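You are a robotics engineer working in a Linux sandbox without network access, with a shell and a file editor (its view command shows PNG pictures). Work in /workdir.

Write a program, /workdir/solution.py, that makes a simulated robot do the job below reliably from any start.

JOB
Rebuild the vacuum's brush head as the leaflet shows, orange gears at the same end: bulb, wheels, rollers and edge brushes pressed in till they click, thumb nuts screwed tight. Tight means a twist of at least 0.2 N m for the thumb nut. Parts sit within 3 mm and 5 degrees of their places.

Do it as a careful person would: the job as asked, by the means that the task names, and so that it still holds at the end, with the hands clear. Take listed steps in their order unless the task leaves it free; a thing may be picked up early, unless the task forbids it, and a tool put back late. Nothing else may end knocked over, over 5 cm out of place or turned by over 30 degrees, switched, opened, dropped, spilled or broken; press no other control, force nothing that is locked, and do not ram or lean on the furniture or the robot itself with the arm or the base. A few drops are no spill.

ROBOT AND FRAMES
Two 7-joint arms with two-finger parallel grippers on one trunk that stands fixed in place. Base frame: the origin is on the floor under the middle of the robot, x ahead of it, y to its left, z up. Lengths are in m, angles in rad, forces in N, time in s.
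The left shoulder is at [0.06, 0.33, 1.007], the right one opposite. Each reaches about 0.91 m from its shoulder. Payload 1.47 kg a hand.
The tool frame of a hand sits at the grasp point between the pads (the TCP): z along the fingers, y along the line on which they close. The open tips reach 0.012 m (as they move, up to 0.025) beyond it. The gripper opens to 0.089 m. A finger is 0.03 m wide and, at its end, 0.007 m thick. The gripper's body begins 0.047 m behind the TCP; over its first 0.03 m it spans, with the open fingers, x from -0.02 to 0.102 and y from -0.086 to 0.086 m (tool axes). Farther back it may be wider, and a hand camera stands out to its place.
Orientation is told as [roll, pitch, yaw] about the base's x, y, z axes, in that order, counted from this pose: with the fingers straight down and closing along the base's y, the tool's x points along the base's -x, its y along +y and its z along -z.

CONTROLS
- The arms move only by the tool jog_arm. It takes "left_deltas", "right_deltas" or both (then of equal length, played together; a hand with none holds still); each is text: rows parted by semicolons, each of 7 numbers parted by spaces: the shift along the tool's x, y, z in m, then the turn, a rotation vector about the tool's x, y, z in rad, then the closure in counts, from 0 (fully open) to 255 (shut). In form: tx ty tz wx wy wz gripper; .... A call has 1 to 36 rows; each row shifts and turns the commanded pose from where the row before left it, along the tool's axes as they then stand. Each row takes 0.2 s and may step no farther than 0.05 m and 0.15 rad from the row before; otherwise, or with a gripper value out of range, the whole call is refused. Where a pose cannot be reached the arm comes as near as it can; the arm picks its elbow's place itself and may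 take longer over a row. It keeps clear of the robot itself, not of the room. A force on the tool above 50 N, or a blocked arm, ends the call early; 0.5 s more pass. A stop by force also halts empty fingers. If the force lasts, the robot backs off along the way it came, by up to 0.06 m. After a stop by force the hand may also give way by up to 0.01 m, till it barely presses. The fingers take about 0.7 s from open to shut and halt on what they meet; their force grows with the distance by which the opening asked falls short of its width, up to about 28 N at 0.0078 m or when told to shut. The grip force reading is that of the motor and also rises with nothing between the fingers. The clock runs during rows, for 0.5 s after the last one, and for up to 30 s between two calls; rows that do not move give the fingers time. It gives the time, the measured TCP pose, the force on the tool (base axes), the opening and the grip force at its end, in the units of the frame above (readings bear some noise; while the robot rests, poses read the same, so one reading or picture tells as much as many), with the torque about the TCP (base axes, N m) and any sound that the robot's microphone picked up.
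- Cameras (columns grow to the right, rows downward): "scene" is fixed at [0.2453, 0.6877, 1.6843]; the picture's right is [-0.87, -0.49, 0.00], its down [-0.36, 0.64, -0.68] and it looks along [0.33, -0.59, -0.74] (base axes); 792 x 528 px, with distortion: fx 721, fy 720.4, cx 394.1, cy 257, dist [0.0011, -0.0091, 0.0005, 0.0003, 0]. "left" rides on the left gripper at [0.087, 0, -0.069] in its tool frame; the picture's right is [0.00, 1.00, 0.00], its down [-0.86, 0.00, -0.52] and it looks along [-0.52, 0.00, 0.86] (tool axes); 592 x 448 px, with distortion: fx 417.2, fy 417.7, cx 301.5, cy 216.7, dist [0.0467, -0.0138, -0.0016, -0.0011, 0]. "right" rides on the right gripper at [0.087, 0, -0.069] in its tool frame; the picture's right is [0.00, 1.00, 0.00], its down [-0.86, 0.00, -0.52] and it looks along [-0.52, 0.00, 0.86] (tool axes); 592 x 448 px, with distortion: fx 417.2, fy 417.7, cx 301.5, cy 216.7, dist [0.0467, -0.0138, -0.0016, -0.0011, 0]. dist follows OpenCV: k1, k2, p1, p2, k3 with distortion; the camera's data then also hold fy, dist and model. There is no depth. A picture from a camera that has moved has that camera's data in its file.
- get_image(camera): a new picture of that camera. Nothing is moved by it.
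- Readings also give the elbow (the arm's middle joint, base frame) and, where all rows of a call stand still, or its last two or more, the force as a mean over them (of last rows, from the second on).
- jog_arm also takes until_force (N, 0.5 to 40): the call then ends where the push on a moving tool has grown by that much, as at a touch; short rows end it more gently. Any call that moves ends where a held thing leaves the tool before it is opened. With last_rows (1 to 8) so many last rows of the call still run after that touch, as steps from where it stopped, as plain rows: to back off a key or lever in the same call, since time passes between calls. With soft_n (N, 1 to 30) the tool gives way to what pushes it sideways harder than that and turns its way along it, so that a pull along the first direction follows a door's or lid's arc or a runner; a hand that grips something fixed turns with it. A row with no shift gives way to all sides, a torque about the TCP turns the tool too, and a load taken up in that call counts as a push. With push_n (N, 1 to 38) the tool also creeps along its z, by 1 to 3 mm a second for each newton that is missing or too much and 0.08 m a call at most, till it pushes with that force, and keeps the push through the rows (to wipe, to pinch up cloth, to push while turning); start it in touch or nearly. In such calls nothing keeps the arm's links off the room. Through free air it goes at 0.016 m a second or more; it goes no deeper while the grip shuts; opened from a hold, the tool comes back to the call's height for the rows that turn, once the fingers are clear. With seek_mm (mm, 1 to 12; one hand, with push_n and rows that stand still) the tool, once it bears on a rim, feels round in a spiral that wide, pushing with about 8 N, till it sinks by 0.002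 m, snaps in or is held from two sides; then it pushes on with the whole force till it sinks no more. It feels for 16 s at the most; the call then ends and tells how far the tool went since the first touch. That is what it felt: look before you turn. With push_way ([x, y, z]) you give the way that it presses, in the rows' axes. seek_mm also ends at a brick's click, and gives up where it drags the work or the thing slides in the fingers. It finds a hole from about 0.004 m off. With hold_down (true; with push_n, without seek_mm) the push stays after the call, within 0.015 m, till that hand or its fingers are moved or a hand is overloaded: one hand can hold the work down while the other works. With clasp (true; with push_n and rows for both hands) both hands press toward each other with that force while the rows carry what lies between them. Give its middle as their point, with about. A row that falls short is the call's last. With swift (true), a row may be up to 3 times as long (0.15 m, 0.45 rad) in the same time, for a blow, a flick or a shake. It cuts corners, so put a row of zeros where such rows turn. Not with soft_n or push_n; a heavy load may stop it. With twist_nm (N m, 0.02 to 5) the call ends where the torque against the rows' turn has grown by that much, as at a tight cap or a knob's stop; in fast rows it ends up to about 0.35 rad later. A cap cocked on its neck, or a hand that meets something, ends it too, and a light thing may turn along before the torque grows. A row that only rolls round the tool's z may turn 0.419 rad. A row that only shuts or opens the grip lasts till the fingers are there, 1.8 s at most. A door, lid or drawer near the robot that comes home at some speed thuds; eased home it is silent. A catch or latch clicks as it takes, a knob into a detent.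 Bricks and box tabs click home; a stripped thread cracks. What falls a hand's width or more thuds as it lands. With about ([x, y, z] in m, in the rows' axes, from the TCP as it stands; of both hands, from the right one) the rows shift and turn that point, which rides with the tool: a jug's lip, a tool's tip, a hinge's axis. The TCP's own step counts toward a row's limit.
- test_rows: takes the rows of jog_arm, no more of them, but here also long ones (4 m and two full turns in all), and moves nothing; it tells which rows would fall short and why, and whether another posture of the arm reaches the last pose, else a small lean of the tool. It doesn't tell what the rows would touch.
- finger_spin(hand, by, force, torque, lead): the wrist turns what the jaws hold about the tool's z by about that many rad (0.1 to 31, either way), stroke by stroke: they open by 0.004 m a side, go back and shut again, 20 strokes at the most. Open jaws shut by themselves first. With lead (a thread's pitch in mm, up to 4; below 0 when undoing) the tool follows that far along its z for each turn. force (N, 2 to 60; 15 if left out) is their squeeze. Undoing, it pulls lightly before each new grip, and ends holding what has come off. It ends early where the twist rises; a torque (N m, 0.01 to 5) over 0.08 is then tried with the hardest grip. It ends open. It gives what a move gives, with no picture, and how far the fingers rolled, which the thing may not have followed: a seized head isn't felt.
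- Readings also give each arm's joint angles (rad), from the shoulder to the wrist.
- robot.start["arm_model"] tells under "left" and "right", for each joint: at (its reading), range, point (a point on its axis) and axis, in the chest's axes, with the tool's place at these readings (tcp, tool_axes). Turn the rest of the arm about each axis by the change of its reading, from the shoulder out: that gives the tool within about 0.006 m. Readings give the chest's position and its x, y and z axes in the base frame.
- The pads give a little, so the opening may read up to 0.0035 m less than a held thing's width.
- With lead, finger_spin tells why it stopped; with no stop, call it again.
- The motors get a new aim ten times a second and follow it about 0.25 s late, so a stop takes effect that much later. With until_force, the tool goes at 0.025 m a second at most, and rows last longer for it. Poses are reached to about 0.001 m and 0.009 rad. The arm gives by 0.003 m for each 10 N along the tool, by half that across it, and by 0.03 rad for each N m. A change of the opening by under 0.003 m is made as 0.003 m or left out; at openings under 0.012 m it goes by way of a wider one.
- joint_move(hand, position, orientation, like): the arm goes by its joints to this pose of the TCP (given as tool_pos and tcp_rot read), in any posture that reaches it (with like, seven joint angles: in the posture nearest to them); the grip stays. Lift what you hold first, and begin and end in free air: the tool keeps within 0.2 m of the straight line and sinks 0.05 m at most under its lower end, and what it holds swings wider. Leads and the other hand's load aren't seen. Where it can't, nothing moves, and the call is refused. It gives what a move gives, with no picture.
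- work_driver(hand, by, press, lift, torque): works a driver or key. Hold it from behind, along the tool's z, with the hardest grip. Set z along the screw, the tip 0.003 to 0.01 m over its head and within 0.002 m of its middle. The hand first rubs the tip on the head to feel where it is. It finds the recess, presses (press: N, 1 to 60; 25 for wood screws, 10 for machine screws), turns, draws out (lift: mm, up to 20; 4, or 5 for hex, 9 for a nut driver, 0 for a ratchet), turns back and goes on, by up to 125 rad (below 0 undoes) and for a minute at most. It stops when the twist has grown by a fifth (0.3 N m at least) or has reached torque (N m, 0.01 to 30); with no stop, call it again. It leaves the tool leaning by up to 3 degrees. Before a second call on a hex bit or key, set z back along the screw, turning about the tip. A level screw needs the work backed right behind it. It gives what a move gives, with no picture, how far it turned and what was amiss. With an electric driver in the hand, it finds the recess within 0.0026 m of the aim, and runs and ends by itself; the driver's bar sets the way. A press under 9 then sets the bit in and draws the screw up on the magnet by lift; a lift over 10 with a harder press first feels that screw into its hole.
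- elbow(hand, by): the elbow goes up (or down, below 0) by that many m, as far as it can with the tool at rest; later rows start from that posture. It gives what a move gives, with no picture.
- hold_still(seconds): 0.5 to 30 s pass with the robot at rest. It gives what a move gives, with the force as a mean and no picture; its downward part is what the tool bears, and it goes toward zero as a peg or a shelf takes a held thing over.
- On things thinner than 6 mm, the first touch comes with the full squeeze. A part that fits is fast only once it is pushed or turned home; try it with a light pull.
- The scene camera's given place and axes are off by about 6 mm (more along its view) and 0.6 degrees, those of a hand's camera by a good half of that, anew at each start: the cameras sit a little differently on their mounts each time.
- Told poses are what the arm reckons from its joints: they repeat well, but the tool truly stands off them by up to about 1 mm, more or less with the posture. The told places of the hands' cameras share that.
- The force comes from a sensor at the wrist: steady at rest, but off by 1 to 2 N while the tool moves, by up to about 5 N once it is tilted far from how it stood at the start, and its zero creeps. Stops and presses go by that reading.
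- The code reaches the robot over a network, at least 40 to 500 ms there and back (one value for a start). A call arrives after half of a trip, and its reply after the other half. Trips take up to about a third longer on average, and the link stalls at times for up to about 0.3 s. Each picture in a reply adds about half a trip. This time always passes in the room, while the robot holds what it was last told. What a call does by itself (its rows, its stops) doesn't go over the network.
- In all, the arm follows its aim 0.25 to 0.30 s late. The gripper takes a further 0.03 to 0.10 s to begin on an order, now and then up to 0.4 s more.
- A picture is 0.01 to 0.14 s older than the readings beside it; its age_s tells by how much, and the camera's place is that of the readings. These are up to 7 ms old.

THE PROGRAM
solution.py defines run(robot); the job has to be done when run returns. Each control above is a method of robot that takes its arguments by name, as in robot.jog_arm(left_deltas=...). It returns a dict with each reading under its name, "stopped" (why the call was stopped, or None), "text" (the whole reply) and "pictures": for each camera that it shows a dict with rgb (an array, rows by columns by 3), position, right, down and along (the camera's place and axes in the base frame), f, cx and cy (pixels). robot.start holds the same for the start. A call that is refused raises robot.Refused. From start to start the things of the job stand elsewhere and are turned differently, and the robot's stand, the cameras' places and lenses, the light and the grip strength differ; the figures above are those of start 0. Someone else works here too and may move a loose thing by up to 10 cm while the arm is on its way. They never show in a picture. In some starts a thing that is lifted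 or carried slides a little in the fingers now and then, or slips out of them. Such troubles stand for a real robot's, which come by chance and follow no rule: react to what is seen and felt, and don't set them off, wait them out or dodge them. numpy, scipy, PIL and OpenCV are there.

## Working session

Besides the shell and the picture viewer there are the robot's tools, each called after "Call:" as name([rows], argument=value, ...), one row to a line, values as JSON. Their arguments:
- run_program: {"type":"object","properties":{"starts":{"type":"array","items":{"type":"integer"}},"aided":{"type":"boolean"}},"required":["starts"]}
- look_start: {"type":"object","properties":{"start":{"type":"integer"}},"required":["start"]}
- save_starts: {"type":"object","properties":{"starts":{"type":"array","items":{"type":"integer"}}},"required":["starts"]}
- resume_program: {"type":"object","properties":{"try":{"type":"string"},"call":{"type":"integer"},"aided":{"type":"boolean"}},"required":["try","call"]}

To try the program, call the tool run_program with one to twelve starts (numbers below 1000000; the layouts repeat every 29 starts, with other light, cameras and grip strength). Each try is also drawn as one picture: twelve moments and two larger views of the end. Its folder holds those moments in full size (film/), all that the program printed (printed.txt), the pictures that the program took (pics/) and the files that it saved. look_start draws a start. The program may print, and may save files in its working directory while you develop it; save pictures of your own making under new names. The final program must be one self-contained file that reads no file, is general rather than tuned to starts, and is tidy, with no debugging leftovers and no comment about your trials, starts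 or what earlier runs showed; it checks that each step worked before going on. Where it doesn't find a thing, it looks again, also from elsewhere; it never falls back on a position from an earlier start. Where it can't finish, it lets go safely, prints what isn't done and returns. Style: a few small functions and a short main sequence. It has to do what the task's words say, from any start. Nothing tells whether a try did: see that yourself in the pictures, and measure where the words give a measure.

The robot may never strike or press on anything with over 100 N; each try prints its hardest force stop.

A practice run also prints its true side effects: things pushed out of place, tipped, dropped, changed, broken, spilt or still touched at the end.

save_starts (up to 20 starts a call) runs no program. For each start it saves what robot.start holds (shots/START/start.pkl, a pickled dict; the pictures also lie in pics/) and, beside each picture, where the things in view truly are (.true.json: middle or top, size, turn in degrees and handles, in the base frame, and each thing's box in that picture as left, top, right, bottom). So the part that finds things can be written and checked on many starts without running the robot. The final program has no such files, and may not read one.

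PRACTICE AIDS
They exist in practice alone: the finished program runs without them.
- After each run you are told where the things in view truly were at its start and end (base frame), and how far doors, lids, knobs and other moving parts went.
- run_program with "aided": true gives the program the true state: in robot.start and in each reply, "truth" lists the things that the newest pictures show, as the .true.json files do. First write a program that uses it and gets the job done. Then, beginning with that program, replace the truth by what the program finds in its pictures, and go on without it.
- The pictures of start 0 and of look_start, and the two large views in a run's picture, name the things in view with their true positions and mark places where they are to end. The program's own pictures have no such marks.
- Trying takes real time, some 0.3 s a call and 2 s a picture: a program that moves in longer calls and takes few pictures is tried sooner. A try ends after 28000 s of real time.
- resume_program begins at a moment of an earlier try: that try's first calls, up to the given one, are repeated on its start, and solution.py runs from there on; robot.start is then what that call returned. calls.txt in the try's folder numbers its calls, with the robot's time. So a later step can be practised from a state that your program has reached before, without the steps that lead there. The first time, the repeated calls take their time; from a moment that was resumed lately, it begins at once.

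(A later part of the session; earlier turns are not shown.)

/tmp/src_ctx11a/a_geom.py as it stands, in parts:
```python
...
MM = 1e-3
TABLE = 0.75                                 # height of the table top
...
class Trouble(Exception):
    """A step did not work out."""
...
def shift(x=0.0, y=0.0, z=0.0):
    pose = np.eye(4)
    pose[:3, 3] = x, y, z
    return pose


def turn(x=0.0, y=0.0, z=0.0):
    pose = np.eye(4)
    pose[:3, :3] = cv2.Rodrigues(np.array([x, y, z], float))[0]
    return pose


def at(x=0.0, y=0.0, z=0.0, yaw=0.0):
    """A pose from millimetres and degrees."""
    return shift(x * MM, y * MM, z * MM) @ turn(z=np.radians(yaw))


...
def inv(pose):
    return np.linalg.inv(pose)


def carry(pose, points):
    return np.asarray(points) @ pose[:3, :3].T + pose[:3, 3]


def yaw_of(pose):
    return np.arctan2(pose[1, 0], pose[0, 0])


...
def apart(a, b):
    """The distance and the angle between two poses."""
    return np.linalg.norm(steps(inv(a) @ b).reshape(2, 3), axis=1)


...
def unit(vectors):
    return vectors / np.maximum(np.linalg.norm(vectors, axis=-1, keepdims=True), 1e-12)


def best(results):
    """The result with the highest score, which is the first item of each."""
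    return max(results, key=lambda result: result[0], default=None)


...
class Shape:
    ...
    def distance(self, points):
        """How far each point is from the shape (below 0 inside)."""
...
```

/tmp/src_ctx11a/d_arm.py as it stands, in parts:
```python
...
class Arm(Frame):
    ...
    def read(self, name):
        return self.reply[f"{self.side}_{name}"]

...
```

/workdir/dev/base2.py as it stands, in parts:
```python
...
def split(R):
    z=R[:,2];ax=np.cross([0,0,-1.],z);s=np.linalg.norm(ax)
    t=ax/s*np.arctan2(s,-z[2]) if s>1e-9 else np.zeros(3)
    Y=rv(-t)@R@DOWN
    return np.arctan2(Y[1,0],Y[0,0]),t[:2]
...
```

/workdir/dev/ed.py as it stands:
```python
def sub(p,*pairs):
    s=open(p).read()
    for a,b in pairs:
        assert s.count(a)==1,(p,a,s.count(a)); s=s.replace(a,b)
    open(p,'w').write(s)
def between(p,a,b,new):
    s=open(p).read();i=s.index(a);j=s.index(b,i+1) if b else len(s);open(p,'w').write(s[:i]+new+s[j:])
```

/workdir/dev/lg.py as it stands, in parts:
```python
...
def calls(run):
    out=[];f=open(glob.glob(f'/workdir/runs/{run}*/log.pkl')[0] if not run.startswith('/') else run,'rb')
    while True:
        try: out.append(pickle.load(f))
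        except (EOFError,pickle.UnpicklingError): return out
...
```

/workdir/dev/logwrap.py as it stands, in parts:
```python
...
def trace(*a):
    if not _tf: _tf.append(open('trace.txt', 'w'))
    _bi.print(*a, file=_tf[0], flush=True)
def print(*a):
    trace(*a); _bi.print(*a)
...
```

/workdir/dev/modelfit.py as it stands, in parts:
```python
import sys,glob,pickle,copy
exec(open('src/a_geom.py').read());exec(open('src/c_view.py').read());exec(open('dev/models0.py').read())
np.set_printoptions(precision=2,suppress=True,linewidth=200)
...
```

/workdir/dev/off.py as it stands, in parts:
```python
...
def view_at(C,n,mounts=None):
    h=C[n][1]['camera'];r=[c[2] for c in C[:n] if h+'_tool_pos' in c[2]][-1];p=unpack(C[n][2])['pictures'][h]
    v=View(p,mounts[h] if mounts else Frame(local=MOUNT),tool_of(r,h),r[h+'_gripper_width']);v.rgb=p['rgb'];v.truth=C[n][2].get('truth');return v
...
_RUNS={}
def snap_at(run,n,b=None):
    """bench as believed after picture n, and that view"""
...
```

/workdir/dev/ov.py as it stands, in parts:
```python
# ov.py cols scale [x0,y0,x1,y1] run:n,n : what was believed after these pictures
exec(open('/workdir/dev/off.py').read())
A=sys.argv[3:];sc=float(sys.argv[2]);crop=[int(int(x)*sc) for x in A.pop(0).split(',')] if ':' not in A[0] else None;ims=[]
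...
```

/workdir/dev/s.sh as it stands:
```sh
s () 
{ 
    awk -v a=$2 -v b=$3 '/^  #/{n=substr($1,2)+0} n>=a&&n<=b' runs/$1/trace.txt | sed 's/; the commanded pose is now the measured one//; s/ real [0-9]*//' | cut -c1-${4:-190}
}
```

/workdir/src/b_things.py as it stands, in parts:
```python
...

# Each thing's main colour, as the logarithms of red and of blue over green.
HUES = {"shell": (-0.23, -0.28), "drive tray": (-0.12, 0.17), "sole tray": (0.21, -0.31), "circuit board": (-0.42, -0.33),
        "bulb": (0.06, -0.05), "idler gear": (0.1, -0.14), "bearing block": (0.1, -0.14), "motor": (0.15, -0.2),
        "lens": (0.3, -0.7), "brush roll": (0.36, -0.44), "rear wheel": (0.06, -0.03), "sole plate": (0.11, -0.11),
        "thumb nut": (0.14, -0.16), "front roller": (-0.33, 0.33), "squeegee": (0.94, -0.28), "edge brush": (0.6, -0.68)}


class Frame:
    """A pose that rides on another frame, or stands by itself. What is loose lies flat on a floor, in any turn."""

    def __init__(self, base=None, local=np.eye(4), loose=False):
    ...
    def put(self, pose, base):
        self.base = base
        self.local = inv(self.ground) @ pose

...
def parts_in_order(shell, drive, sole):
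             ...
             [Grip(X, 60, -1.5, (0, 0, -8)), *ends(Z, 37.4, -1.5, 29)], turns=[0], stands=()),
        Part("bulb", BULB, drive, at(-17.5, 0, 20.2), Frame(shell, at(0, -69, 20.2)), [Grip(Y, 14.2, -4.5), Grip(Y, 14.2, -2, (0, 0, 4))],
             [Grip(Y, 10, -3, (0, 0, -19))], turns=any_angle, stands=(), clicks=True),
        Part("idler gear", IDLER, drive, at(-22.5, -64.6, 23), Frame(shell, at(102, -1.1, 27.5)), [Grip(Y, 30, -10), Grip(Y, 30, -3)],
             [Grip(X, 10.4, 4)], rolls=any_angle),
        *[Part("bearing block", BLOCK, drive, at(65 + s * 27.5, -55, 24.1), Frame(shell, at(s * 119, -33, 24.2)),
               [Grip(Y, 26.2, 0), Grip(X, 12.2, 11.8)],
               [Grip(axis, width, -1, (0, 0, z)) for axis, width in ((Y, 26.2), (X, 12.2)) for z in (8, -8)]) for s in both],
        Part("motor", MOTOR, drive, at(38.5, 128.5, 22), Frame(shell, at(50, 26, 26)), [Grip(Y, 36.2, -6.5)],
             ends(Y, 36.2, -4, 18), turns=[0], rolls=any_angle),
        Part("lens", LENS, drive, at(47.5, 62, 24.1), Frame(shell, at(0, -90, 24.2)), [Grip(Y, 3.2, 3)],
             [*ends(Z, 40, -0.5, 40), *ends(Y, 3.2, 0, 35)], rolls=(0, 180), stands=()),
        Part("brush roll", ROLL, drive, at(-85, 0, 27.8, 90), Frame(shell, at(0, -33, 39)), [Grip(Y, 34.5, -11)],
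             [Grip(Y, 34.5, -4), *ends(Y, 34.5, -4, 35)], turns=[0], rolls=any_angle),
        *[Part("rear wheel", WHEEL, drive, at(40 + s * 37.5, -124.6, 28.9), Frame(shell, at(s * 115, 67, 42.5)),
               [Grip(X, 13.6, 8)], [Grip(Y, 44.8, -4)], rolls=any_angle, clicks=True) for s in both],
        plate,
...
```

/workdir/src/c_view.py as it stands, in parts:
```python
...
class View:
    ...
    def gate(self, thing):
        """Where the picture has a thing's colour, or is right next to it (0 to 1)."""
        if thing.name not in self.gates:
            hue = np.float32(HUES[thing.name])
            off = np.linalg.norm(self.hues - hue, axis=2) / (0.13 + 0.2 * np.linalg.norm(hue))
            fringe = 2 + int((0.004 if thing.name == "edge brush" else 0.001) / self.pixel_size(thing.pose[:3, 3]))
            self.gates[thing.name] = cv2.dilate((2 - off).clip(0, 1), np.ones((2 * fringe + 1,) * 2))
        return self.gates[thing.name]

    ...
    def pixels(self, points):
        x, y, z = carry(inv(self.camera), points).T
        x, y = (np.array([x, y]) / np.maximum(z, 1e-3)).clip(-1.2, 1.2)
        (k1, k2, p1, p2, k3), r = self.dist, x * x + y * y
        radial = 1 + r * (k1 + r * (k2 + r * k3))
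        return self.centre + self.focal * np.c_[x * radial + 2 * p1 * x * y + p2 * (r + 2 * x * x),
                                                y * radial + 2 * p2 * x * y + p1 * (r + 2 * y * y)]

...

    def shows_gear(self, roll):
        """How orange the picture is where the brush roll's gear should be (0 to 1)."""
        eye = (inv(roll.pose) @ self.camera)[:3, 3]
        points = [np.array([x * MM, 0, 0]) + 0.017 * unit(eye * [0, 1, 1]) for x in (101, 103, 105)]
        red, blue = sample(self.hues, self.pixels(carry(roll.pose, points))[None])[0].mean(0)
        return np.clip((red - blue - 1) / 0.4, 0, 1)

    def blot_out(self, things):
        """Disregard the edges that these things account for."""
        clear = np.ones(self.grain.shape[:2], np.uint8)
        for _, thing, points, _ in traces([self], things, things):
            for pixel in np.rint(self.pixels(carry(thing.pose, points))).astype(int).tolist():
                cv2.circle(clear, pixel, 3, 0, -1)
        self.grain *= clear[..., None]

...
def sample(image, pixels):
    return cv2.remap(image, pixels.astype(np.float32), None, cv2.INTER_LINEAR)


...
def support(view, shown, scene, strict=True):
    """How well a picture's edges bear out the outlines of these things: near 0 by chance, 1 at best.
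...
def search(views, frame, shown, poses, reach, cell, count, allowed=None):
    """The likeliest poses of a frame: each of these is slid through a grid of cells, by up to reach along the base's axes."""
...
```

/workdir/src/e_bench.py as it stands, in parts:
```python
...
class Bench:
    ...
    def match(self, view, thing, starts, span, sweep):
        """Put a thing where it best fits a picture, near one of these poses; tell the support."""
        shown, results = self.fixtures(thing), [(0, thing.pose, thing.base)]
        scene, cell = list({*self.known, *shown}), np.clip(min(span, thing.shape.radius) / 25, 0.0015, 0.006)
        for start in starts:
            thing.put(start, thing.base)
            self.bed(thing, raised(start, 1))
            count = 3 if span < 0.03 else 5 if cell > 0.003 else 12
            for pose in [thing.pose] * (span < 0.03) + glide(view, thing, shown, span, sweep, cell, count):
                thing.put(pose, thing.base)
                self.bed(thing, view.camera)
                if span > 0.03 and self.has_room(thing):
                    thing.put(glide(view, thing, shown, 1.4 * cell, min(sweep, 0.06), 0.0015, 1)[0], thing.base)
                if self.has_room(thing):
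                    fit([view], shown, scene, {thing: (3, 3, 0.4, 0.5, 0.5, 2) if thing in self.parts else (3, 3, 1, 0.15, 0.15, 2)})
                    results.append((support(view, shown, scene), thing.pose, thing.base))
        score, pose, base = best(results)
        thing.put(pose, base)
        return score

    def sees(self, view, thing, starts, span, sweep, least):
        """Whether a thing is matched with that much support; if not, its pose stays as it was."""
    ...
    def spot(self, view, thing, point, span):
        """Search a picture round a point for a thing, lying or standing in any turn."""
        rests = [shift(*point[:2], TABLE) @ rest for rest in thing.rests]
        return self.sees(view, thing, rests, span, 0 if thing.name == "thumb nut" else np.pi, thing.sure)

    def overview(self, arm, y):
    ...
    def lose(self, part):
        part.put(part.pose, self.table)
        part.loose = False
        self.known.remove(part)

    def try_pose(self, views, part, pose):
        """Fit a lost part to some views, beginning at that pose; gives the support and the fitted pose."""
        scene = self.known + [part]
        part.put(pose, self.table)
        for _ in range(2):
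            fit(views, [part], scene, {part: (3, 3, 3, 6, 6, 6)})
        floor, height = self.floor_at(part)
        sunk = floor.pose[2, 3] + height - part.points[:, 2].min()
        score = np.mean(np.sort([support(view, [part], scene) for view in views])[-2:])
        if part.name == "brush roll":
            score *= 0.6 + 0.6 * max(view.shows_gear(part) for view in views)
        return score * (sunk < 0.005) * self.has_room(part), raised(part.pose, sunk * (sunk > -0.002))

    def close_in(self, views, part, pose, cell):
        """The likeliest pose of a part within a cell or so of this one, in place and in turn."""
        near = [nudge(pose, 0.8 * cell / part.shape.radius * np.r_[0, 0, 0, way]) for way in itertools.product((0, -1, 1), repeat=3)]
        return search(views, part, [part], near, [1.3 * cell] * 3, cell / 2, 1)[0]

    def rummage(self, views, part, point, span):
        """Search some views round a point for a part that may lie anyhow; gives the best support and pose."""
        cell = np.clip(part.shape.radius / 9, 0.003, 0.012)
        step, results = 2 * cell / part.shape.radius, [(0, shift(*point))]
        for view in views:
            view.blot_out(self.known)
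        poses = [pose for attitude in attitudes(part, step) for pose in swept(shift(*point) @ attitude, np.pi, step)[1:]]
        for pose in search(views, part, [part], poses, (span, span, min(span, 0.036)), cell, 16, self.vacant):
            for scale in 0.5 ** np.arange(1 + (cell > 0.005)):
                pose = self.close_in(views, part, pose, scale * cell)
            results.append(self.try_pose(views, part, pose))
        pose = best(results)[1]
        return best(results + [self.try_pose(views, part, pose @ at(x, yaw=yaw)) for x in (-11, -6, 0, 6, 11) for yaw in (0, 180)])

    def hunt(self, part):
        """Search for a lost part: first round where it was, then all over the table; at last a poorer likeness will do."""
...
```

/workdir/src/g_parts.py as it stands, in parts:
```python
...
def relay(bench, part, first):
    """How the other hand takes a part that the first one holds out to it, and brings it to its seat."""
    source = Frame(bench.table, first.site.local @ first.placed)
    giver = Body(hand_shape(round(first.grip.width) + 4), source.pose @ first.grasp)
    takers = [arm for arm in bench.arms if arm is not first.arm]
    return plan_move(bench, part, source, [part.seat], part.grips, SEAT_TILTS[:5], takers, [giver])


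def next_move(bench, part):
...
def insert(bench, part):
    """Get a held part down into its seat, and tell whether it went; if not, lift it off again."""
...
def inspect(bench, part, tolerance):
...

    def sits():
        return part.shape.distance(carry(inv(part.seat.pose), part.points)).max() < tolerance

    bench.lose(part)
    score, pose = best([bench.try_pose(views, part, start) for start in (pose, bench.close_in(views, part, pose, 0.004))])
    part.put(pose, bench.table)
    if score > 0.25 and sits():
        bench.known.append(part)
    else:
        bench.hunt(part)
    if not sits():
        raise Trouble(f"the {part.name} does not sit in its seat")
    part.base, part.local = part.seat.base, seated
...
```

```bash
cd /workdir; export OMP_NUM_THREADS=1; cat > /tmp/mh2.py <<'E'
import sys,glob,pickle,numpy as np
sys.path.insert(0,'/workdir/dev')
from lg import calls
for run in sys.argv[1:]:
    out=[];t0=0
    for n,(nm,k,r) in enumerate(calls(f'/workdir/runs/{run}/log.pkl')):
        t0=r.get('t',t0)
        if nm!='get_image' or not r.get('truth'): continue
        T=r['truth'];sh=[t for t in T if 'shell' in t['name']]
        for t in T:
            if 'motor' in t['name'] and sh and abs(t['centre'][2]-.776)<.003 and np.linalg.norm(np.array(t['centre'])-sh[0]['centre'])<0.08:
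                a=np.radians(sh[0]['yaw']);d=(np.array(t['centre'])-sh[0]['centre'])*1e3
                out.append('#%d %.0f/t%d'%(n,-np.sin(a)*d[0]+np.cos(a)*d[1]-26,t['tilt']))
    print(run,' '.join(out)[:900])
E
python3 /tmp/mh2.py 022_start295 022_start292 023_start293 023_start300 023_start308; source dev/s.sh; s 022_start295 293 346 150 | grep -v "match\|pic\|held\|seatfit"
```

```text
022_start295 #194 -0/t11 #196 -0/t11 #198 -0/t11 #200 -0/t11 #206 -0/t11 #208 -0/t11 #214 -1/t11 #216 -1/t11 #218 -1/t11 #220 -1/t11 #226 -1/t11 #228 -1/t11 #234 -0/t11 #236 -0/t11 #238 -0/t11 #240 -0/t11 #246 -0/t11 #248 -0/t11 #254 -0/t11 #256 -0/t11 #258 -0/t11 #268 1/t11 #274 1/t11 #276 1/t11 #282 1/t11 #284 1/t11 #286 1/t11 #295 -0/t12 #303 1/t14 #306 1/t14 #312 1/t14 #314 1/t14 #320 1/t14 #322 1/t14 #324 1/t14 #326 1/t14 #332 1/t14 #334 1/t14 #346 3/t26 #352 3/t26 #354 3/t26 #366 2/t21 #372 2/t21 #374 2/t21 #380 2/t21 #386 2/t21 #388 2/t21 #394 2/t21 #396 2/t21 #398 2/t21 #408 2/t21 #414 2/t21 #416 2/t21 #422 2/t21 #424 2/t21 #426 2/t21 #428 2/t21 #435 2/t21 #437 2/t21 #439 2/t21 #441 2/t21 #443 2/t21 #445 2/t21 #447 2/t21 #454 2/t21 #456 2/t21 #458 2/t21 #460 2/t21 #462 2/t21 #464 2/t21 #466 2/t21 #473 2/t21 #475 2/t21 #477 2/t21 #479 2/t21 #481 2/t21 #483 2/t21 #485 2/t21 #492 2/t21 #494 2/t2
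022_start292 #209 0/t11 #211 0/t11 #213 0/t11 #215 0/t11 #221 0/t11 #223 0/t11 #232 0/t11 #234 0/t11 #236 0/t11 #238 0/t11 #244 0/t11 #246 0/t11 #252 1/t11 #254 1/t11 #256 1/t11 #258 1/t11 #266 1/t13 #268 1/t13 #270 1/t13 #272 1/t13 #274 1/t13 #276 1/t13 #285 1/t13 #287 1/t13 #289 1/t13 #291 1/t13 #293 1/t13 #295 1/t13 #297 1/t13 #310 1/t14 #312 1/t14 #314 1/t14 #316 1/t14 #318 1/t14 #320 1/t14 #323 1/t14 #331 1/t14 #334 1/t14 #342 1/t14 #344 1/t14 #346 1/t14 #348 1/t14 #350 1/t14 #352 1/t14 #354 1/t14 #358 1/t14 #370 1/t14 #376 1/t14 #378 1/t14 #384 2/t15 #386 2/t15 #388 2/t15 #396 2/t15 #402 2/t15 #404 2/t15 #410 2/t15 #412 2/t15 #414 2/t15 #422 3/t15 #430 2/t15 #434 2/t15 #443 2/t15 #445 2/t15 #447 2/t15 #449 2/t15 #451 2/t15 #453 2/t15 #455 2/t15 #464 2/t15 #466 2/t15 #468 2/t15 #470 2/t15 #472 2/t15 #474 2/t15 #476 2/t15 #482 2/t15 #484 2/t15 #498 3/t16 #500 3/t16 #516 3/t18 #518 3/t18 #532 1/t1
023_start293 #206 0/t11 #208 0/t11 #210 0/t11 #212 0/t11 #218 0/t11 #220 0/t11 #226 2/t17 #228 2/t17 #230 2/t17 #232 2/t17 #238 2/t17 #240 2/t17 #246 2/t19 #248 2/t19 #250 2/t19 #252 2/t19 #258 2/t19 #260 2/t19 #266 2/t19 #268 2/t19 #270 2/t19 #277 2/t19 #283 2/t19 #285 2/t19 #291 2/t19 #300 3/t19 #303 3/t19 #309 3/t19 #311 3/t19 #317 3/t19 #319 3/t19 #321 3/t19 #323 3/t19 #329 3/t19 #331 3/t19 #340 2/t18 #346 2/t18 #348 2/t18 #357 0/t11 #366 0/t11 #368 0/t11 #374 0/t11 #376 0/t11 #382 0/t11 #384 0/t11 #386 0/t11 #393 -1/t11 #399 -1/t11 #401 -1/t11 #407 -1/t11 #409 -1/t11 #411 -1/t11 #420 -1/t11 #426 -1/t11 #428 -1/t11 #434 -1/t11 #436 -1/t11 #438 -1/t11 #440 -1/t11 #442 -1/t11 #448 -1/t11 #450 -1/t11 #456 -1/t11 #458 -1/t11 #464 -1/t11 #466 -1/t11 #475 -1/t11 #477 -1/t11 #479 -1/t11 #488 0/t11 #491 0/t11 #494 0/t11 #497 0/t11 #500 0/t11 #505 0/t11 #508 0/t11 #511 0/t11 #514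 0/t11 #517 0/t11 #522 0/t
023_start300 #193 2/t11 #195 2/t11 #197 2/t11 #199 2/t11 #205 2/t11 #207 2/t11 #216 0/t11 #218 0/t11 #220 0/t11 #222 0/t11 #228 0/t11 #230 0/t11 #236 0/t11 #238 0/t11 #240 0/t11 #242 0/t11 #248 0/t11 #250 0/t11 #256 0/t11 #258 0/t11 #260 0/t11 #267 0/t11 #273 0/t11 #275 0/t11 #281 0/t11 #283 0/t11 #285 0/t11 #294 1/t11 #303 1/t11 #306 1/t11 #312 1/t11 #314 1/t11 #320 1/t11 #322 1/t11 #324 1/t11 #326 1/t11 #332 1/t11 #334 1/t11 #343 1/t11 #349 1/t11 #351 1/t11 #360 1/t11 #366 1/t11 #368 1/t11 #374 1/t11 #376 1/t11 #378 1/t11 #385 1/t11 #391 1/t11 #393 1/t11 #399 1/t11 #401 1/t11 #403 1/t11 #411 2/t11 #417 2/t11 #419 2/t11 #425 2/t11 #427 2/t11 #429 2/t11 #431 2/t11 #433 2/t11 #435 2/t11 #437 2/t11 #439 2/t11 #443 2/t11 #445 2/t11 #447 2/t11 #449 2/t11 #451 2/t11 #455 2/t11 #457 2/t11 #459 2/t11 #461 2/t11 #463 2/t11 #467 2/t11 #469 2/t11 #471 2/t11 #473 2/t11 #475 2/t11 #479 2/t11 #481 2/t11 #483 2/t1
023_start308 #194 1/t11 #196 1/t11 #198 1/t11 #200 1/t11 #206 1/t11 #208 1/t11 #214 -1/t7 #216 -1/t7 #218 -1/t7 #220 -1/t7 #226 -1/t7 #228 -1/t7 #234 -1/t7 #236 -1/t7 #238 -1/t7 #240 -1/t7 #246 -1/t7 #248 -1/t7 #254 -1/t7 #256 -1/t7 #258 -1/t7 #265 0/t7 #271 0/t7 #273 0/t7 #279 -1/t7 #281 -1/t7 #283 -1/t7 #292 0/t7 #301 1/t11 #304 1/t11 #310 1/t11 #312 1/t11 #318 1/t11 #320 1/t11 #322 1/t11 #324 1/t11 #330 1/t11 #332 1/t11 #341 1/t11 #347 1/t11 #349 1/t11 #358 0/t11 #364 0/t11 #366 0/t11 #372 0/t11 #374 0/t11 #376 0/t11 #383 0/t11 #389 0/t11 #391 0/t11 #397 0/t11 #399 0/t11 #401 0/t11 #409 -0/t11 #415 -0/t11 #417 -0/t11 #423 -0/t11 #425 -0/t11 #427 -0/t11 #429 -0/t11 #435 -0/t11 #437 -0/t11 #446 1/t11 #448 1/t11 #450 1/t11 #459 1/t11 #461 1/t11 #463 1/t11 #465 1/t11 #467 1/t11 #471 1/t11 #473 1/t11 #475 1/t11 #477 1/t11 #479 1/t11 #483 1/t11 #485 1/t11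 #487 1/t11 #493 1/t11 #495 1/t11 #501 1/t11 #503
  #293 t668 jog_a L  [638.7, 175.9, 107.4] [-0.4, -0.7, -179.6] F [0.1, -1.1, -0.2] T [0.16, 0.0, -0.02] w0.0 f23   
--- state 293 sole plate
    slide drive tray [629.2, 362.2, -0.2, -0.0, -0.1, -90.8]
    slide sole tray [676.8, -417.2, -0.8, 0.1, -0.0, -90.0]
  #294 t671 jog_a L  [505.9, 199.3, 163.9] [0.0, 0.1, 180.0] F [-0.2, -0.7, -0.1] T [0.1, -0.06, -0.01] w60.0 f0   
  #296 t674 jog_a L  [503.2, 199.7, 89.5] [0.0, 0.1, -179.5] F [0.2, -1.0, -0.2] T [0.17, 0.0, 0.0] w18.0 f0   
  #297 t676 jog_a L {'until_force': 5} [502.7, 198.8, 54.6] [0.0, 0.2, -179.6] F [-0.2, -0.7, 0.0] T [0.11, -0.07, 0.0] w18.0 f0   
  #298 t677 jog_a L  [502.9, 198.9, 54.7] [0.0, 0.2, -179.2] F [0.3, -0.9, -0.1] T [0.15, -0.48, 0.23] w3.2 f25   
  #299 t680 jog_a L  [497.2, 69.0, 55.0] [0.2, 0.1, -179.6] F [1.4, -1.7, -0.7] T [0.19, -0.2, 0.15] w3.2 f26   
  #300 t682 jog_a L  [497.1, 69.2, 55.4] [-0.2, -0.2, 179.9] F [0.2, -0.9, 0.0] T [0.13, -0.01, -0.01] w18.0 f0   
  #301 t684 jog_a L  [497.2, 69.7, 165.1] [-0.2, -0.2, 179.9] F [0.0, -0.6, -0.4] T [0.11, -0.03, -0.01] w18.0 f0   
  #302 t685 jog_a L  [497.2, 69.5, 165.0] [-0.2, -0.2, 179.9] F [-0.1, -0.4, -0.4] T [0.07, -0.04, -0.01] w60.0 f0   
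    slide shell [564.4, -69.0, 0.6, 0.1, 0.1, -90.0]
    next_move === sole plate right (1, 11.2, 1.5, (0, 3, 3)) grasp [0.0, 3.0, 29.4, 0.0, 0.0, 0.0] open [0.027 0.019] 
  #304 t690 jog_a L  [420.6, 420.1, 228.9] [0.3, 0.2, 180.0] F [-0.3, -0.7, -0.4] T [0.11, -0.08, -0.02] w60.0 f0   
  #305 t694 jog_a R  [739.0, -417.2, 117.6] [0.5, -0.3, -89.8] F [0.4, -0.7, 0.9] T [0.07, 0.08, -0.01] w60.0 f0   
    locate sole plate local [1.7, 59.1, 12.8, 0.7, -0.2, -0.6] true [0.4, 0.5, 8.2] yaw -90.0 tilt 0
  #307 t699 jog_a R  [739.2, -416.8, 79.0] [0.7, -0.3, -89.9] F [0.5, 0.1, 0.1] T [-0.05, 0.11, -0.02] w27.2 f0   
  #308 t702 jog_a R {'until_force': 5} [737.2, -417.2, 40.7] [0.6, -0.3, -89.9] F [0.3, 0.0, 0.3] T [-0.03, 0.08, -0.02] w27.2 f0   
  #309 t703 jog_a R  [736.3, -417.3, 41.3] [0.7, -0.3, -89.9] F [-0.2, 0.2, 2.1] T [-0.01, -0.01, -0.01] w10.8 f28   
  #310 t704 jog_a R  [736.3, -416.8, 64.9] [0.7, -0.3, -89.9] F [0.2, 0.1, -1.8] T [-0.05, 0.05, -0.02] w10.8 f28   
  #311 t708 jog_a R  [565.8, -69.2, 147.8] [-0.1, -0.1, -89.9] F [0.5, 0.2, -1.6] T [-0.06, 0.09, -0.01] w10.8 f27   
  #313 t714 jog_a R {'until_force': 6} [566.4, -69.4, 94.0] [-0.1, -0.1, -89.5] F [0.5, 0.0, -1.6] T [-0.03, 0.08, -0.01] w10.8 f28   
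  #315 t715 jog_a R {'until_force': 6} [566.6, -69.3, 90.1] [-0.1, -0.1, -89.5] F [0.4, -0.1, -1.7] T [-0.01, 0.07, -0.01] w10.8 f28   
  #316 t718 jog_a R {'until_force': 4} [566.8, -69.4, 74.2] [0.1, -0.3, -89.5] F [0.4, 0.0, -1.6] T [-0.02, 0.1, -0.01] w10.8 f28  row 11 (right hand)
    lower sole plate HIGH 1.9
  #317 t719 jog_a R  [567.1, -69.3, 74.3] [-0.2, 0.1, -89.5] F [0.3, -0.2, 0.2] T [-0.01, 0.08, -0.02] w19.2 f0   
  #318 t721 jog_a R  [566.7, -68.9, 99.9] [-0.5, 0.5, -89.5] F [0.4, 0.0, 0.0] T [-0.03, 0.08, -0.01] w19.2 f0   
  #319 t723 jog_a R  [616.8, -42.8, 280.2] [0.0, 0.2, -152.7] F [0.3, -0.1, -0.1] T [-0.01, 0.07, -0.02] w88.4 f0   
  #321 t726 jog_a R  [604.7, -112.6, 280.7] [-0.1, -0.1, 132.8] F [0.2, -0.3, 0.0] T [0.02, 0.06, -0.02] w88.4 f0   
  #323 t731 jog_a R  [553.1, -11.2, 280.3] [-0.1, -0.1, -78.5] F [0.5, -0.1, -0.1] T [-0.01, 0.11, -0.02] w88.4 f0   
    inspect sole plate true [1.1, 0.4, 8.8] yaw -89.0 tilt 0
--- state 324 thumb nut
    slide drive tray [629.2, 362.2, -0.2, -0.0, -0.1, -90.8]
    slide sole tray [676.5, -416.6, -0.1, 0.0, -0.0, -89.2]
    slide shell [563.9, -69.5, 0.2, -0.1, -0.1, -89.3]
    next_move === thumb nut right (1, 26, -4.5, (0, 0, 0)) grasp [0.0, 0.0, 20.0, -0.0, -0.0, -120.0] open [0.042 0.042] 
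  #325 t744 jog_a R  [550.0, -388.5, 104.5] [-0.1, -0.3, 144.4] F [0.5, 0.1, -0.1] T [-0.05, 0.1, -0.02] w60.4 f0   
    locate thumb nut local [-32.3, -125.7, 10.0, 0.1, 0.0, -10.3] true [1.1, 0.1, -0.2] yaw -90.0 tilt 0
  #327 t747 jog_a R  [551.3, -386.6, 64.8] [0.1, 0.2, 139.8] F [0.5, 0.1, -0.1] T [-0.05, 0.1, -0.02] w42.3 f0   
  #328 t749 jog_a R {'until_force': 5} [551.6, -386.7, 30.2] [0.1, 0.2, 139.8] F [0.6, -0.1, 0.0] T [-0.01, 0.11, -0.02] w42.3 f0   
  #329 t750 jog_a R  [551.6, -386.8, 30.4] [0.1, 0.2, 139.8] F [0.4, 0.0, 0.3] T [-0.04, 0.1, -0.02] w26.0 f27   
  #330 t752 jog_a R  [551.7, -386.9, 55.6] [0.1, 0.2, 139.8] F [0.4, -0.1, 0.0] T [-0.02, 0.09, -0.02] w26.0 f28   
  #331 t758 jog_a R  [637.1, -118.2, 152.1] [-0.1, 0.1, -49.0] F [0.5, -0.2, 0.3] T [-0.01, 0.11, -0.02] w26.0 f28   
  #333 t763 jog_a R {'until_force': 6} [637.4, -119.4, 92.2] [0.3, 0.1, -49.6] F [0.6, -0.2, 0.1] T [0.0, 0.11, -0.02] w26.0 f28   
  #335 t764 jog_a R {'until_force': 6} [637.8, -119.0, 88.2] [-0.2, 0.1, -49.6] F [0.3, 0.0, -0.2] T [-0.03, 0.07, -0.01] w26.0 f28   
  #336 t766 jog_a R {'until_force': 4} [637.7, -118.9, 83.6] [-0.2, 0.2, -49.6] F [0.1, 0.3, 0.0] T [-0.05, 0.07, -0.02] w26.0 f28  row 5 (right hand)
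    lower thumb nut HIGH 8.8
  #337 t772 jog_a R {'push_n': 4} [637.3, -119.4, 80.6] [0.0, 0.1, -49.4] F [-1.4, -0.6, 4.2] T [-0.05, 0.13, -0.05] w26.0 f28   
  #338 t773 jog_a R {'push_n': 2, 'soft_n': 1} [637.3, -119.4, 80.6] [0.0, 0.1, -49.4] F [0.7, -0.1, 0.5] T [0.01, 0.1, -0.05] w26.0 f28   
    rub thumb nut 0.002 RUBBED 5.8
  #339 t774 jog_a R {'until_force': 4} [637.2, -119.5, 80.6] [0.0, 0.1, -49.4] F [0.7, 0.4, 0.8] T [-0.03, 0.06, -0.04] w26.0 f28  row 3 (right hand):
    lower thumb nut HIGH 5.8
  #340 t841 finge R {'by': 31, 'force': 25, 'torque': 0.3, 'lead': 1.0} [636.6, -120.5, 76.6] [0.1, 0.2, 20.4] F [0.4, -0.1, 0.2] T [-0.01, 0.1, -0.03
  #341 t902 finge R {'by': 31, 'force': 25, 'torque': 0.3, 'lead': 1.0} [637.2, -122.5, 75.4] [0.8, 0.2, 20.0] F [0.4, 0.0, 0.3] T [-0.04, 0.1, -0.03]
  #342 t924 finge R {'by': 31, 'force': 25, 'torque': 0.3, 'lead': 1.0} [637.7, -122.5, 75.7] [0.3, -0.7, 107.6] F [0.4, -0.1, -0.2] T [-0.02, 0.1, -0
  #343 t926 jog_a R  [637.7, -122.5, 75.7] [0.3, -0.7, 107.6] F [0.4, 0.0, 0.0] T [-0.03, 0.11, -0.03] w42.0 f0   
  #344 t928 jog_a R  [637.9, -122.4, 102.2] [0.3, -0.7, 107.6] F [0.6, 0.0, 0.1] T [-0.03, 0.13, -0.03] w42.0 f0   
--- state 344 thumb nut
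    slide drive tray [629.2, 362.2, -0.2, -0.0, -0.1, -90.8]
    slide sole tray [677.8, -418.9, 0.1, -0.1, -0.0, -89.7]
    slide shell [563.9, -69.8, 0.1, -0.1, -0.0, -89.3]
    next_move === thumb nut right (1, 26, -4.5, (0, 0, 0)) grasp [0.0, 0.0, 20.0, -0.0, -0.0, -100.0] open [0.042 0.042] 
  #345 t932 jog_a R  [554.3, -448.8, 104.6] [-0.2, -0.1, 164.1] F [0.4, 0.0, 0.1] T [-0.03, 0.09, -0.04] w60.0 f0   
    locate thumb nut local [31.3, -125.9, 10.0, 0.0, -0.0, -9.7] true [87.1, 323.7, 44.5] yaw 71.0 tilt 0
```

```bash
cd /workdir; export OMP_NUM_THREADS=1; cat > /tmp/hu.py <<'E'
exec(open('/workdir/dev/off.py').read())
for run,ns in ('023_start323',(203,205,207)),('023_start308',(194,196,198)),('023_start300',(193,195,197)),('023_start293',(206,208,210)),('022_start295',(194,196,198)),('022_start292',(209,211,213)):
    b,_=snap_at(run,ns[-1]);p=b.parts[5];p.put(p.seat.pose,b.table)
    for n in ns[::2]:
        v=view_at(_RUNS[run][0],n,{a.side:a.mount for a in b.arms})
        eye=(inv(p.pose)@v.camera)[:3,3];u=unit(eye*[0,1,1])
        pts=[np.array([x,0,0])+r*u for x,r in ((0.05,0.0096),(-0.031,0.018),(0,0.018))]
        print(run,n,[np.median(sample(v.hues,(v.pixels(carry(p.pose,[q]))+np.random.randn(20,2)*2)[None])[0],0).round(2).tolist() for q in pts])
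E
python3 /tmp/hu.py | sed 's/\(\.[0-9][0-9]\)[0-9]*/\1/g'
```

```text
023_start323 203 [[0.62, -0.82], [0.10, -0.09], [0.15, -0.15]]
023_start323 207 [[0.62, -0.82], [0.10, -0.07], [0.18, -0.25]]
023_start308 194 [[0.73, -1.03], [0.05, 0.0], [0.15, -0.17]]
023_start308 198 [[0.72, -0.98], [0.07, -0.02], [0.18, -0.23]]
023_start300 193 [[0.64, -0.87], [0.03, -0.0], [0.11, -0.10]]
023_start300 197 [[0.64, -0.92], [0.07, -0.01], [0.17, -0.25]]
023_start293 206 [[0.66, -0.98], [0.02, 0.02], [0.14, -0.15]]
023_start293 210 [[0.68, -0.87], [0.05, -0.01], [0.15, -0.21]]
022_start295 194 [[0.66, -0.92], [0.03, -0.00], [0.09, -0.03]]
022_start295 198 [[0.68, -0.97], [0.05, -0.02], [0.15, -0.25]]
022_start292 209 [[0.68, -0.87], [0.00, 0.02], [0.10, -0.10]]
022_start292 213 [[0.68, -0.81], [0.03, -0.0], [0.12, -0.18]]
```

```bash
cd /workdir; cat > /tmp/e4.py <<'E'
import sys;sys.path.insert(0,'/workdir/dev')
from ed import *
sub('src/b_things.py',
("# Each thing's main colour, as the logarithms of red and of blue over green.","# Each thing's main colours, as the logarithms of red and of blue over green."),
('''"bulb": (0.06, -0.05), "idler gear": (0.1, -0.14), "bearing block": (0.1, -0.14), "motor": (0.15, -0.2),''',
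 '''"bulb": (0.06, -0.05), "idler gear": (0.1, -0.14), "bearing block": (0.1, -0.14), "motor": ((0.12, -0.14), (0.67, -0.9)),'''),
('''(0.6, -0.68)}
''','''(0.6, -0.68)}

# Marks that tell a part's ends apart: a point inside it, the way from there to its face, and whether that is orange.
MARKS = {"brush roll": np.array([(103, 0, 0, 0, 17 * np.cos(angle), 17 * np.sin(angle), 1) for angle in np.arange(12) * np.pi / 6]),
         "edge brush": np.array([(0, y, 3, *way, way[2] <= 0) for y in (-7, 0, 7) for way in ((0, 0, 6.7), (0, 0, -12.3), (5.7, 0, 0), (-5.7, 0, 0))])}
'''),
("Frame(shell, at(50, 26, 26))","Frame(shell, at(50, 27, 26))"))
between('src/c_view.py','    def shows_gear(','    def blot_out(','''    def credit(self, thing):
        """A factor on a thing's support, for how far the picture is orange or not where its marks are."""
        if thing.name not in MARKS:
            return 1
        inside, way, orange = np.split(MARKS[thing.name], [3, 6], axis=1)
        facing = (unit(way) @ unit((inv(thing.pose) @ self.camera)[:3, 3])).clip(0.01) ** 2
        red, blue = sample(self.hues, self.pixels(carry(thing.pose, (inside + way) * MM))[None])[0].T
        return 1.2 - 0.9 * np.average(np.abs(((red - blue - 1) / 0.4).clip(0, 1) - orange[:, 0]), weights=facing)

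''')
sub('src/c_view.py',('''            hue = np.float32(HUES[thing.name])
            off = np.linalg.norm(self.hues - hue, axis=2) / (0.13 + 0.2 * np.linalg.norm(hue))
''','''            hues = np.float32(HUES[thing.name]).reshape(-1, 2)
            off = np.min([np.linalg.norm(self.hues - hue, axis=2) / (0.13 + 0.2 * np.linalg.norm(hue)) for hue in hues], axis=0)
'''))
sub('src/e_bench.py',
("results.append((support(view, shown, scene), thing.pose, thing.base))","results.append((support(view, shown, scene) * view.credit(thing), thing.pose, thing.base))"),
('''        score = np.mean(np.sort([support(view, [part], scene) for view in views])[-2:])
        if part.name == "brush roll":
            score *= 0.6 + 0.6 * max(view.shows_gear(part) for view in views)
''','''        score = np.mean(np.sort([support(view, [part], scene) for view in views])[-2:]) * np.mean([view.credit(part) for view in views])
'''),
('''        rests = [shift(*point[:2], TABLE) @ rest for rest in thing.rests]
        return self.sees(view, thing, rests, span, 0 if thing.name == "thumb nut" else np.pi, thing.sure)
''','''        yaw, sweep = yaw_of(thing.pose @ at(yaw=-90)), np.pi / 2 * (thing.name != "thumb nut")
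        rests = [shift(*point[:2], TABLE) @ turn(z=yaw + side) @ rest for rest in thing.rests for side in {sweep, -sweep}]
        return self.sees(view, thing, rests, span, sweep, thing.sure)
'''),
('''        return best(results + [self.try_pose(views, part, pose @ at(x, yaw=yaw)) for x in (-11, -6, 0, 6, 11) for yaw in (0, 180)])
''','''        twins = [at(x, yaw=yaw) for x in (-11, -6, 0, 6, 11) for yaw in (0, 180)] + [at(z=z) @ turn(x=np.pi) for z in (-3, 0, 3)]
        return best(results + [self.try_pose(views, part, pose @ twin) for twin in twins])
'''))
sub('src/g_parts.py',
('''            return plan
    raise Trouble(f"the {part.name} is never''','''            return plan
    bench.lose(part)
    raise Trouble(f"the {part.name} is never'''),
('''    def sits():
        return part.shape.distance(carry(inv(part.seat.pose), part.points)).max() < tolerance

    bench.lose(part)
    score, pose = best([bench.try_pose(views, part, start) for start in (pose, bench.close_in(views, part, pose, 0.004))])
    part.put(pose, bench.table)
    if score > 0.25 and sits():
        bench.known.append(part)
    else:
        bench.hunt(part)
    if not sits():
''','''    def sits(pose):
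        return part.shape.distance(carry(inv(part.seat.pose) @ pose, part.shape.skin)).max() < tolerance

    bench.lose(part)
    fits = [bench.try_pose(views, part, start) for start in (pose, bench.close_in(views, part, pose, 0.004))]
    score, pose = max(fits, key=lambda found: found[0] + 0.06 * sits(found[1]))
    part.put(pose, bench.table)
    if score > (0.25 if sits(pose) else 0.45):
        bench.known.append(part)
    else:
        bench.hunt(part)
    if not sits(part.pose):
'''))
E
python3 /tmp/e4.py; export OMP_NUM_THREADS=1; cat > /tmp/b1.py <<'E'
# re-locate the brushes in all close views of past runs
exec(open('/workdir/dev/off.py').read())
import re
for run in sys.argv[1:]:
    txt=open(f'/workdir/runs/{run}/trace.txt').read().split('\n');out=[]
    for l in txt:
        if m:=re.match(r'  #(\d+) pic',l): n=int(m.group(1))
        if 'locate edge brush' in l:
            b,v=snap_at(run,n);loc=np.array(eval(re.search(r'local (\[.*?\])',l).group(1)))
            p=min(b.parts[16:],key=lambda p:np.linalg.norm(p.local[:3,3]*1e3-loc[:3]))
            if not p.loose or p.base is not b.trays[1]: continue
            old=p.pose;t0=time.time();s=b.match(v,p,[],0,0) if 0 else None
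            ok=b.spot(v,p,p.pose[:2,3],0.015);sup=support(v,[p],b.known)
            out.append('#%d %s z-az %4.0f el %2.0f sup %.2f cr %.2f moved %.1f flip %d %.1fs'%(n,ok,np.degrees(np.arctan2(p.pose[1,2],p.pose[0,2])),np.degrees(np.arcsin(p.pose[2,2].clip(-1,1))),sup,v.credit(p),1e3*apart(old,p.pose)[0],old[:3,2]@p.pose[:3,2]<0.5,time.time()-t0))
    print(run,*out[:14],sep='\n  ',flush=True)
E
timeout 280 python3 /tmp/b1.py 023_start300 023_start293 > /tmp/o1 2>&1 & timeout 280 python3 /tmp/b1.py 023_start308 022_start295 > /tmp/o2 2>&1; wait; cat /tmp/o1 /tmp/o2
```

```text
023_start300
  #431 True z-az  -78 el -0 sup 0.62 cr 1.20 moved 0.0 flip 0 0.7s
  #433 True z-az  -78 el  0 sup 0.68 cr 1.20 moved 1.7 flip 1 0.7s
  #435 True z-az  -80 el -0 sup 0.69 cr 1.20 moved 0.1 flip 0 0.7s
  #437 True z-az  -78 el  0 sup 0.71 cr 1.20 moved 1.7 flip 1 0.7s
  #439 True z-az  -78 el -0 sup 0.69 cr 1.20 moved 0.1 flip 0 0.8s
  #443 True z-az  -83 el  0 sup 0.69 cr 1.20 moved 2.4 flip 1 0.8s
  #445 True z-az  -79 el -0 sup 0.68 cr 1.20 moved 0.1 flip 0 0.7s
  #447 True z-az  -78 el  0 sup 0.68 cr 1.20 moved 1.8 flip 1 0.6s
  #449 True z-az  -78 el -0 sup 0.70 cr 1.20 moved 0.1 flip 0 0.7s
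  #451 True z-az  -83 el  0 sup 0.66 cr 1.20 moved 2.7 flip 1 0.7s
  #455 True z-az  -81 el -0 sup 0.70 cr 1.20 moved 0.1 flip 0 0.7s
  #457 True z-az  -78 el  0 sup 0.71 cr 1.20 moved 1.9 flip 1 0.7s
  #459 True z-az  -81 el -0 sup 0.73 cr 1.20 moved 0.1 flip 0 0.8s
  #461 True z-az  -78 el  0 sup 0.71 cr 1.20 moved 2.0 flip 1 0.8s
023_start293
  #440 True z-az  -60 el -0 sup 0.63 cr 1.20 moved 0.1 flip 0 0.8s
  #442 True z-az  -58 el  0 sup 0.68 cr 0.98 moved 0.1 flip 0 0.7s
  #456 True z-az   91 el 90 sup 0.70 cr 1.19 moved 0.0 flip 0 0.7s
  #458 True z-az  -90 el 90 sup 0.69 cr 1.20 moved 0.0 flip 0 0.7s
  #488 True z-az  159 el -0 sup 0.70 cr 1.16 moved 0.0 flip 0 0.8s
  #491 True z-az  159 el  0 sup 0.68 cr 1.19 moved 1.7 flip 1 0.8s
  #494 True z-az  159 el  0 sup 0.76 cr 1.19 moved 0.0 flip 0 0.6s
  #497 True z-az  160 el  0 sup 0.67 cr 1.20 moved 1.5 flip 1 0.7s
  #500 True z-az  159 el  0 sup 0.76 cr 1.20 moved 0.1 flip 0 0.7s
  #505 True z-az  159 el  0 sup 0.67 cr 1.18 moved 2.6 flip 1 0.8s
  #508 True z-az  159 el  0 sup 0.75 cr 1.20 moved 0.1 flip 0 0.8s
  #511 True z-az  159 el  0 sup 0.66 cr 1.14 moved 2.3 flip 1 0.6s
  #514 True z-az  159 el  0 sup 0.76 cr 1.20 moved 0.1 flip 0 0.5s
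  #517 True z-az  159 el  0 sup 0.67 cr 1.15 moved 2.4 flip 1 0.6s
023_start308
  #429 True z-az   -4 el 90 sup 0.69 cr 1.20 moved 0.0 flip 0 0.6s
  #459 True z-az    5 el -0 sup 0.63 cr 1.20 moved 0.2 flip 0 0.6s
  #461 True z-az    1 el  0 sup 0.69 cr 1.12 moved 2.6 flip 1 0.7s
  #463 True z-az    5 el  0 sup 0.65 cr 1.20 moved 0.1 flip 0 0.7s
  #465 True z-az    6 el  0 sup 0.69 cr 1.12 moved 2.5 flip 1 0.7s
  #467 True z-az    5 el  0 sup 0.65 cr 1.20 moved 0.1 flip 0 0.7s
  #471 True z-az    6 el  0 sup 0.65 cr 1.13 moved 2.6 flip 1 0.7s
  #473 True z-az    5 el  0 sup 0.65 cr 1.20 moved 0.1 flip 0 0.8s
  #475 True z-az    6 el  0 sup 0.68 cr 1.13 moved 2.1 flip 1 0.7s
  #477 True z-az    5 el  0 sup 0.61 cr 1.20 moved 0.1 flip 0 0.7s
  #479 True z-az    1 el  0 sup 0.67 cr 1.13 moved 2.7 flip 1 0.7s
  #483 True z-az    5 el  0 sup 0.64 cr 1.20 moved 0.2 flip 0 0.8s
  #485 True z-az    2 el  0 sup 0.70 cr 1.12 moved 2.7 flip 1 0.8s
  #487 True z-az    6 el -0 sup 0.61 cr 1.20 moved 2.9 flip 1 0.7s
022_start295
  #428 True z-az   99 el  0 sup 0.63 cr 1.20 moved 0.0 flip 0 0.8s
  #651 True z-az  -56 el  0 sup 0.70 cr 0.89 moved 2.3 flip 1 0.7s
  #653 True z-az  -54 el  0 sup 0.73 cr 1.09 moved 0.1 flip 0 0.8s
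  #655 True z-az  -55 el  0 sup 0.69 cr 1.19 moved 0.1 flip 0 0.7s
  #669 True z-az   74 el 90 sup 0.70 cr 1.20 moved 0.1 flip 0 0.7s
  #671 True z-az -100 el 90 sup 0.71 cr 1.20 moved 0.0 flip 0 0.7s
```

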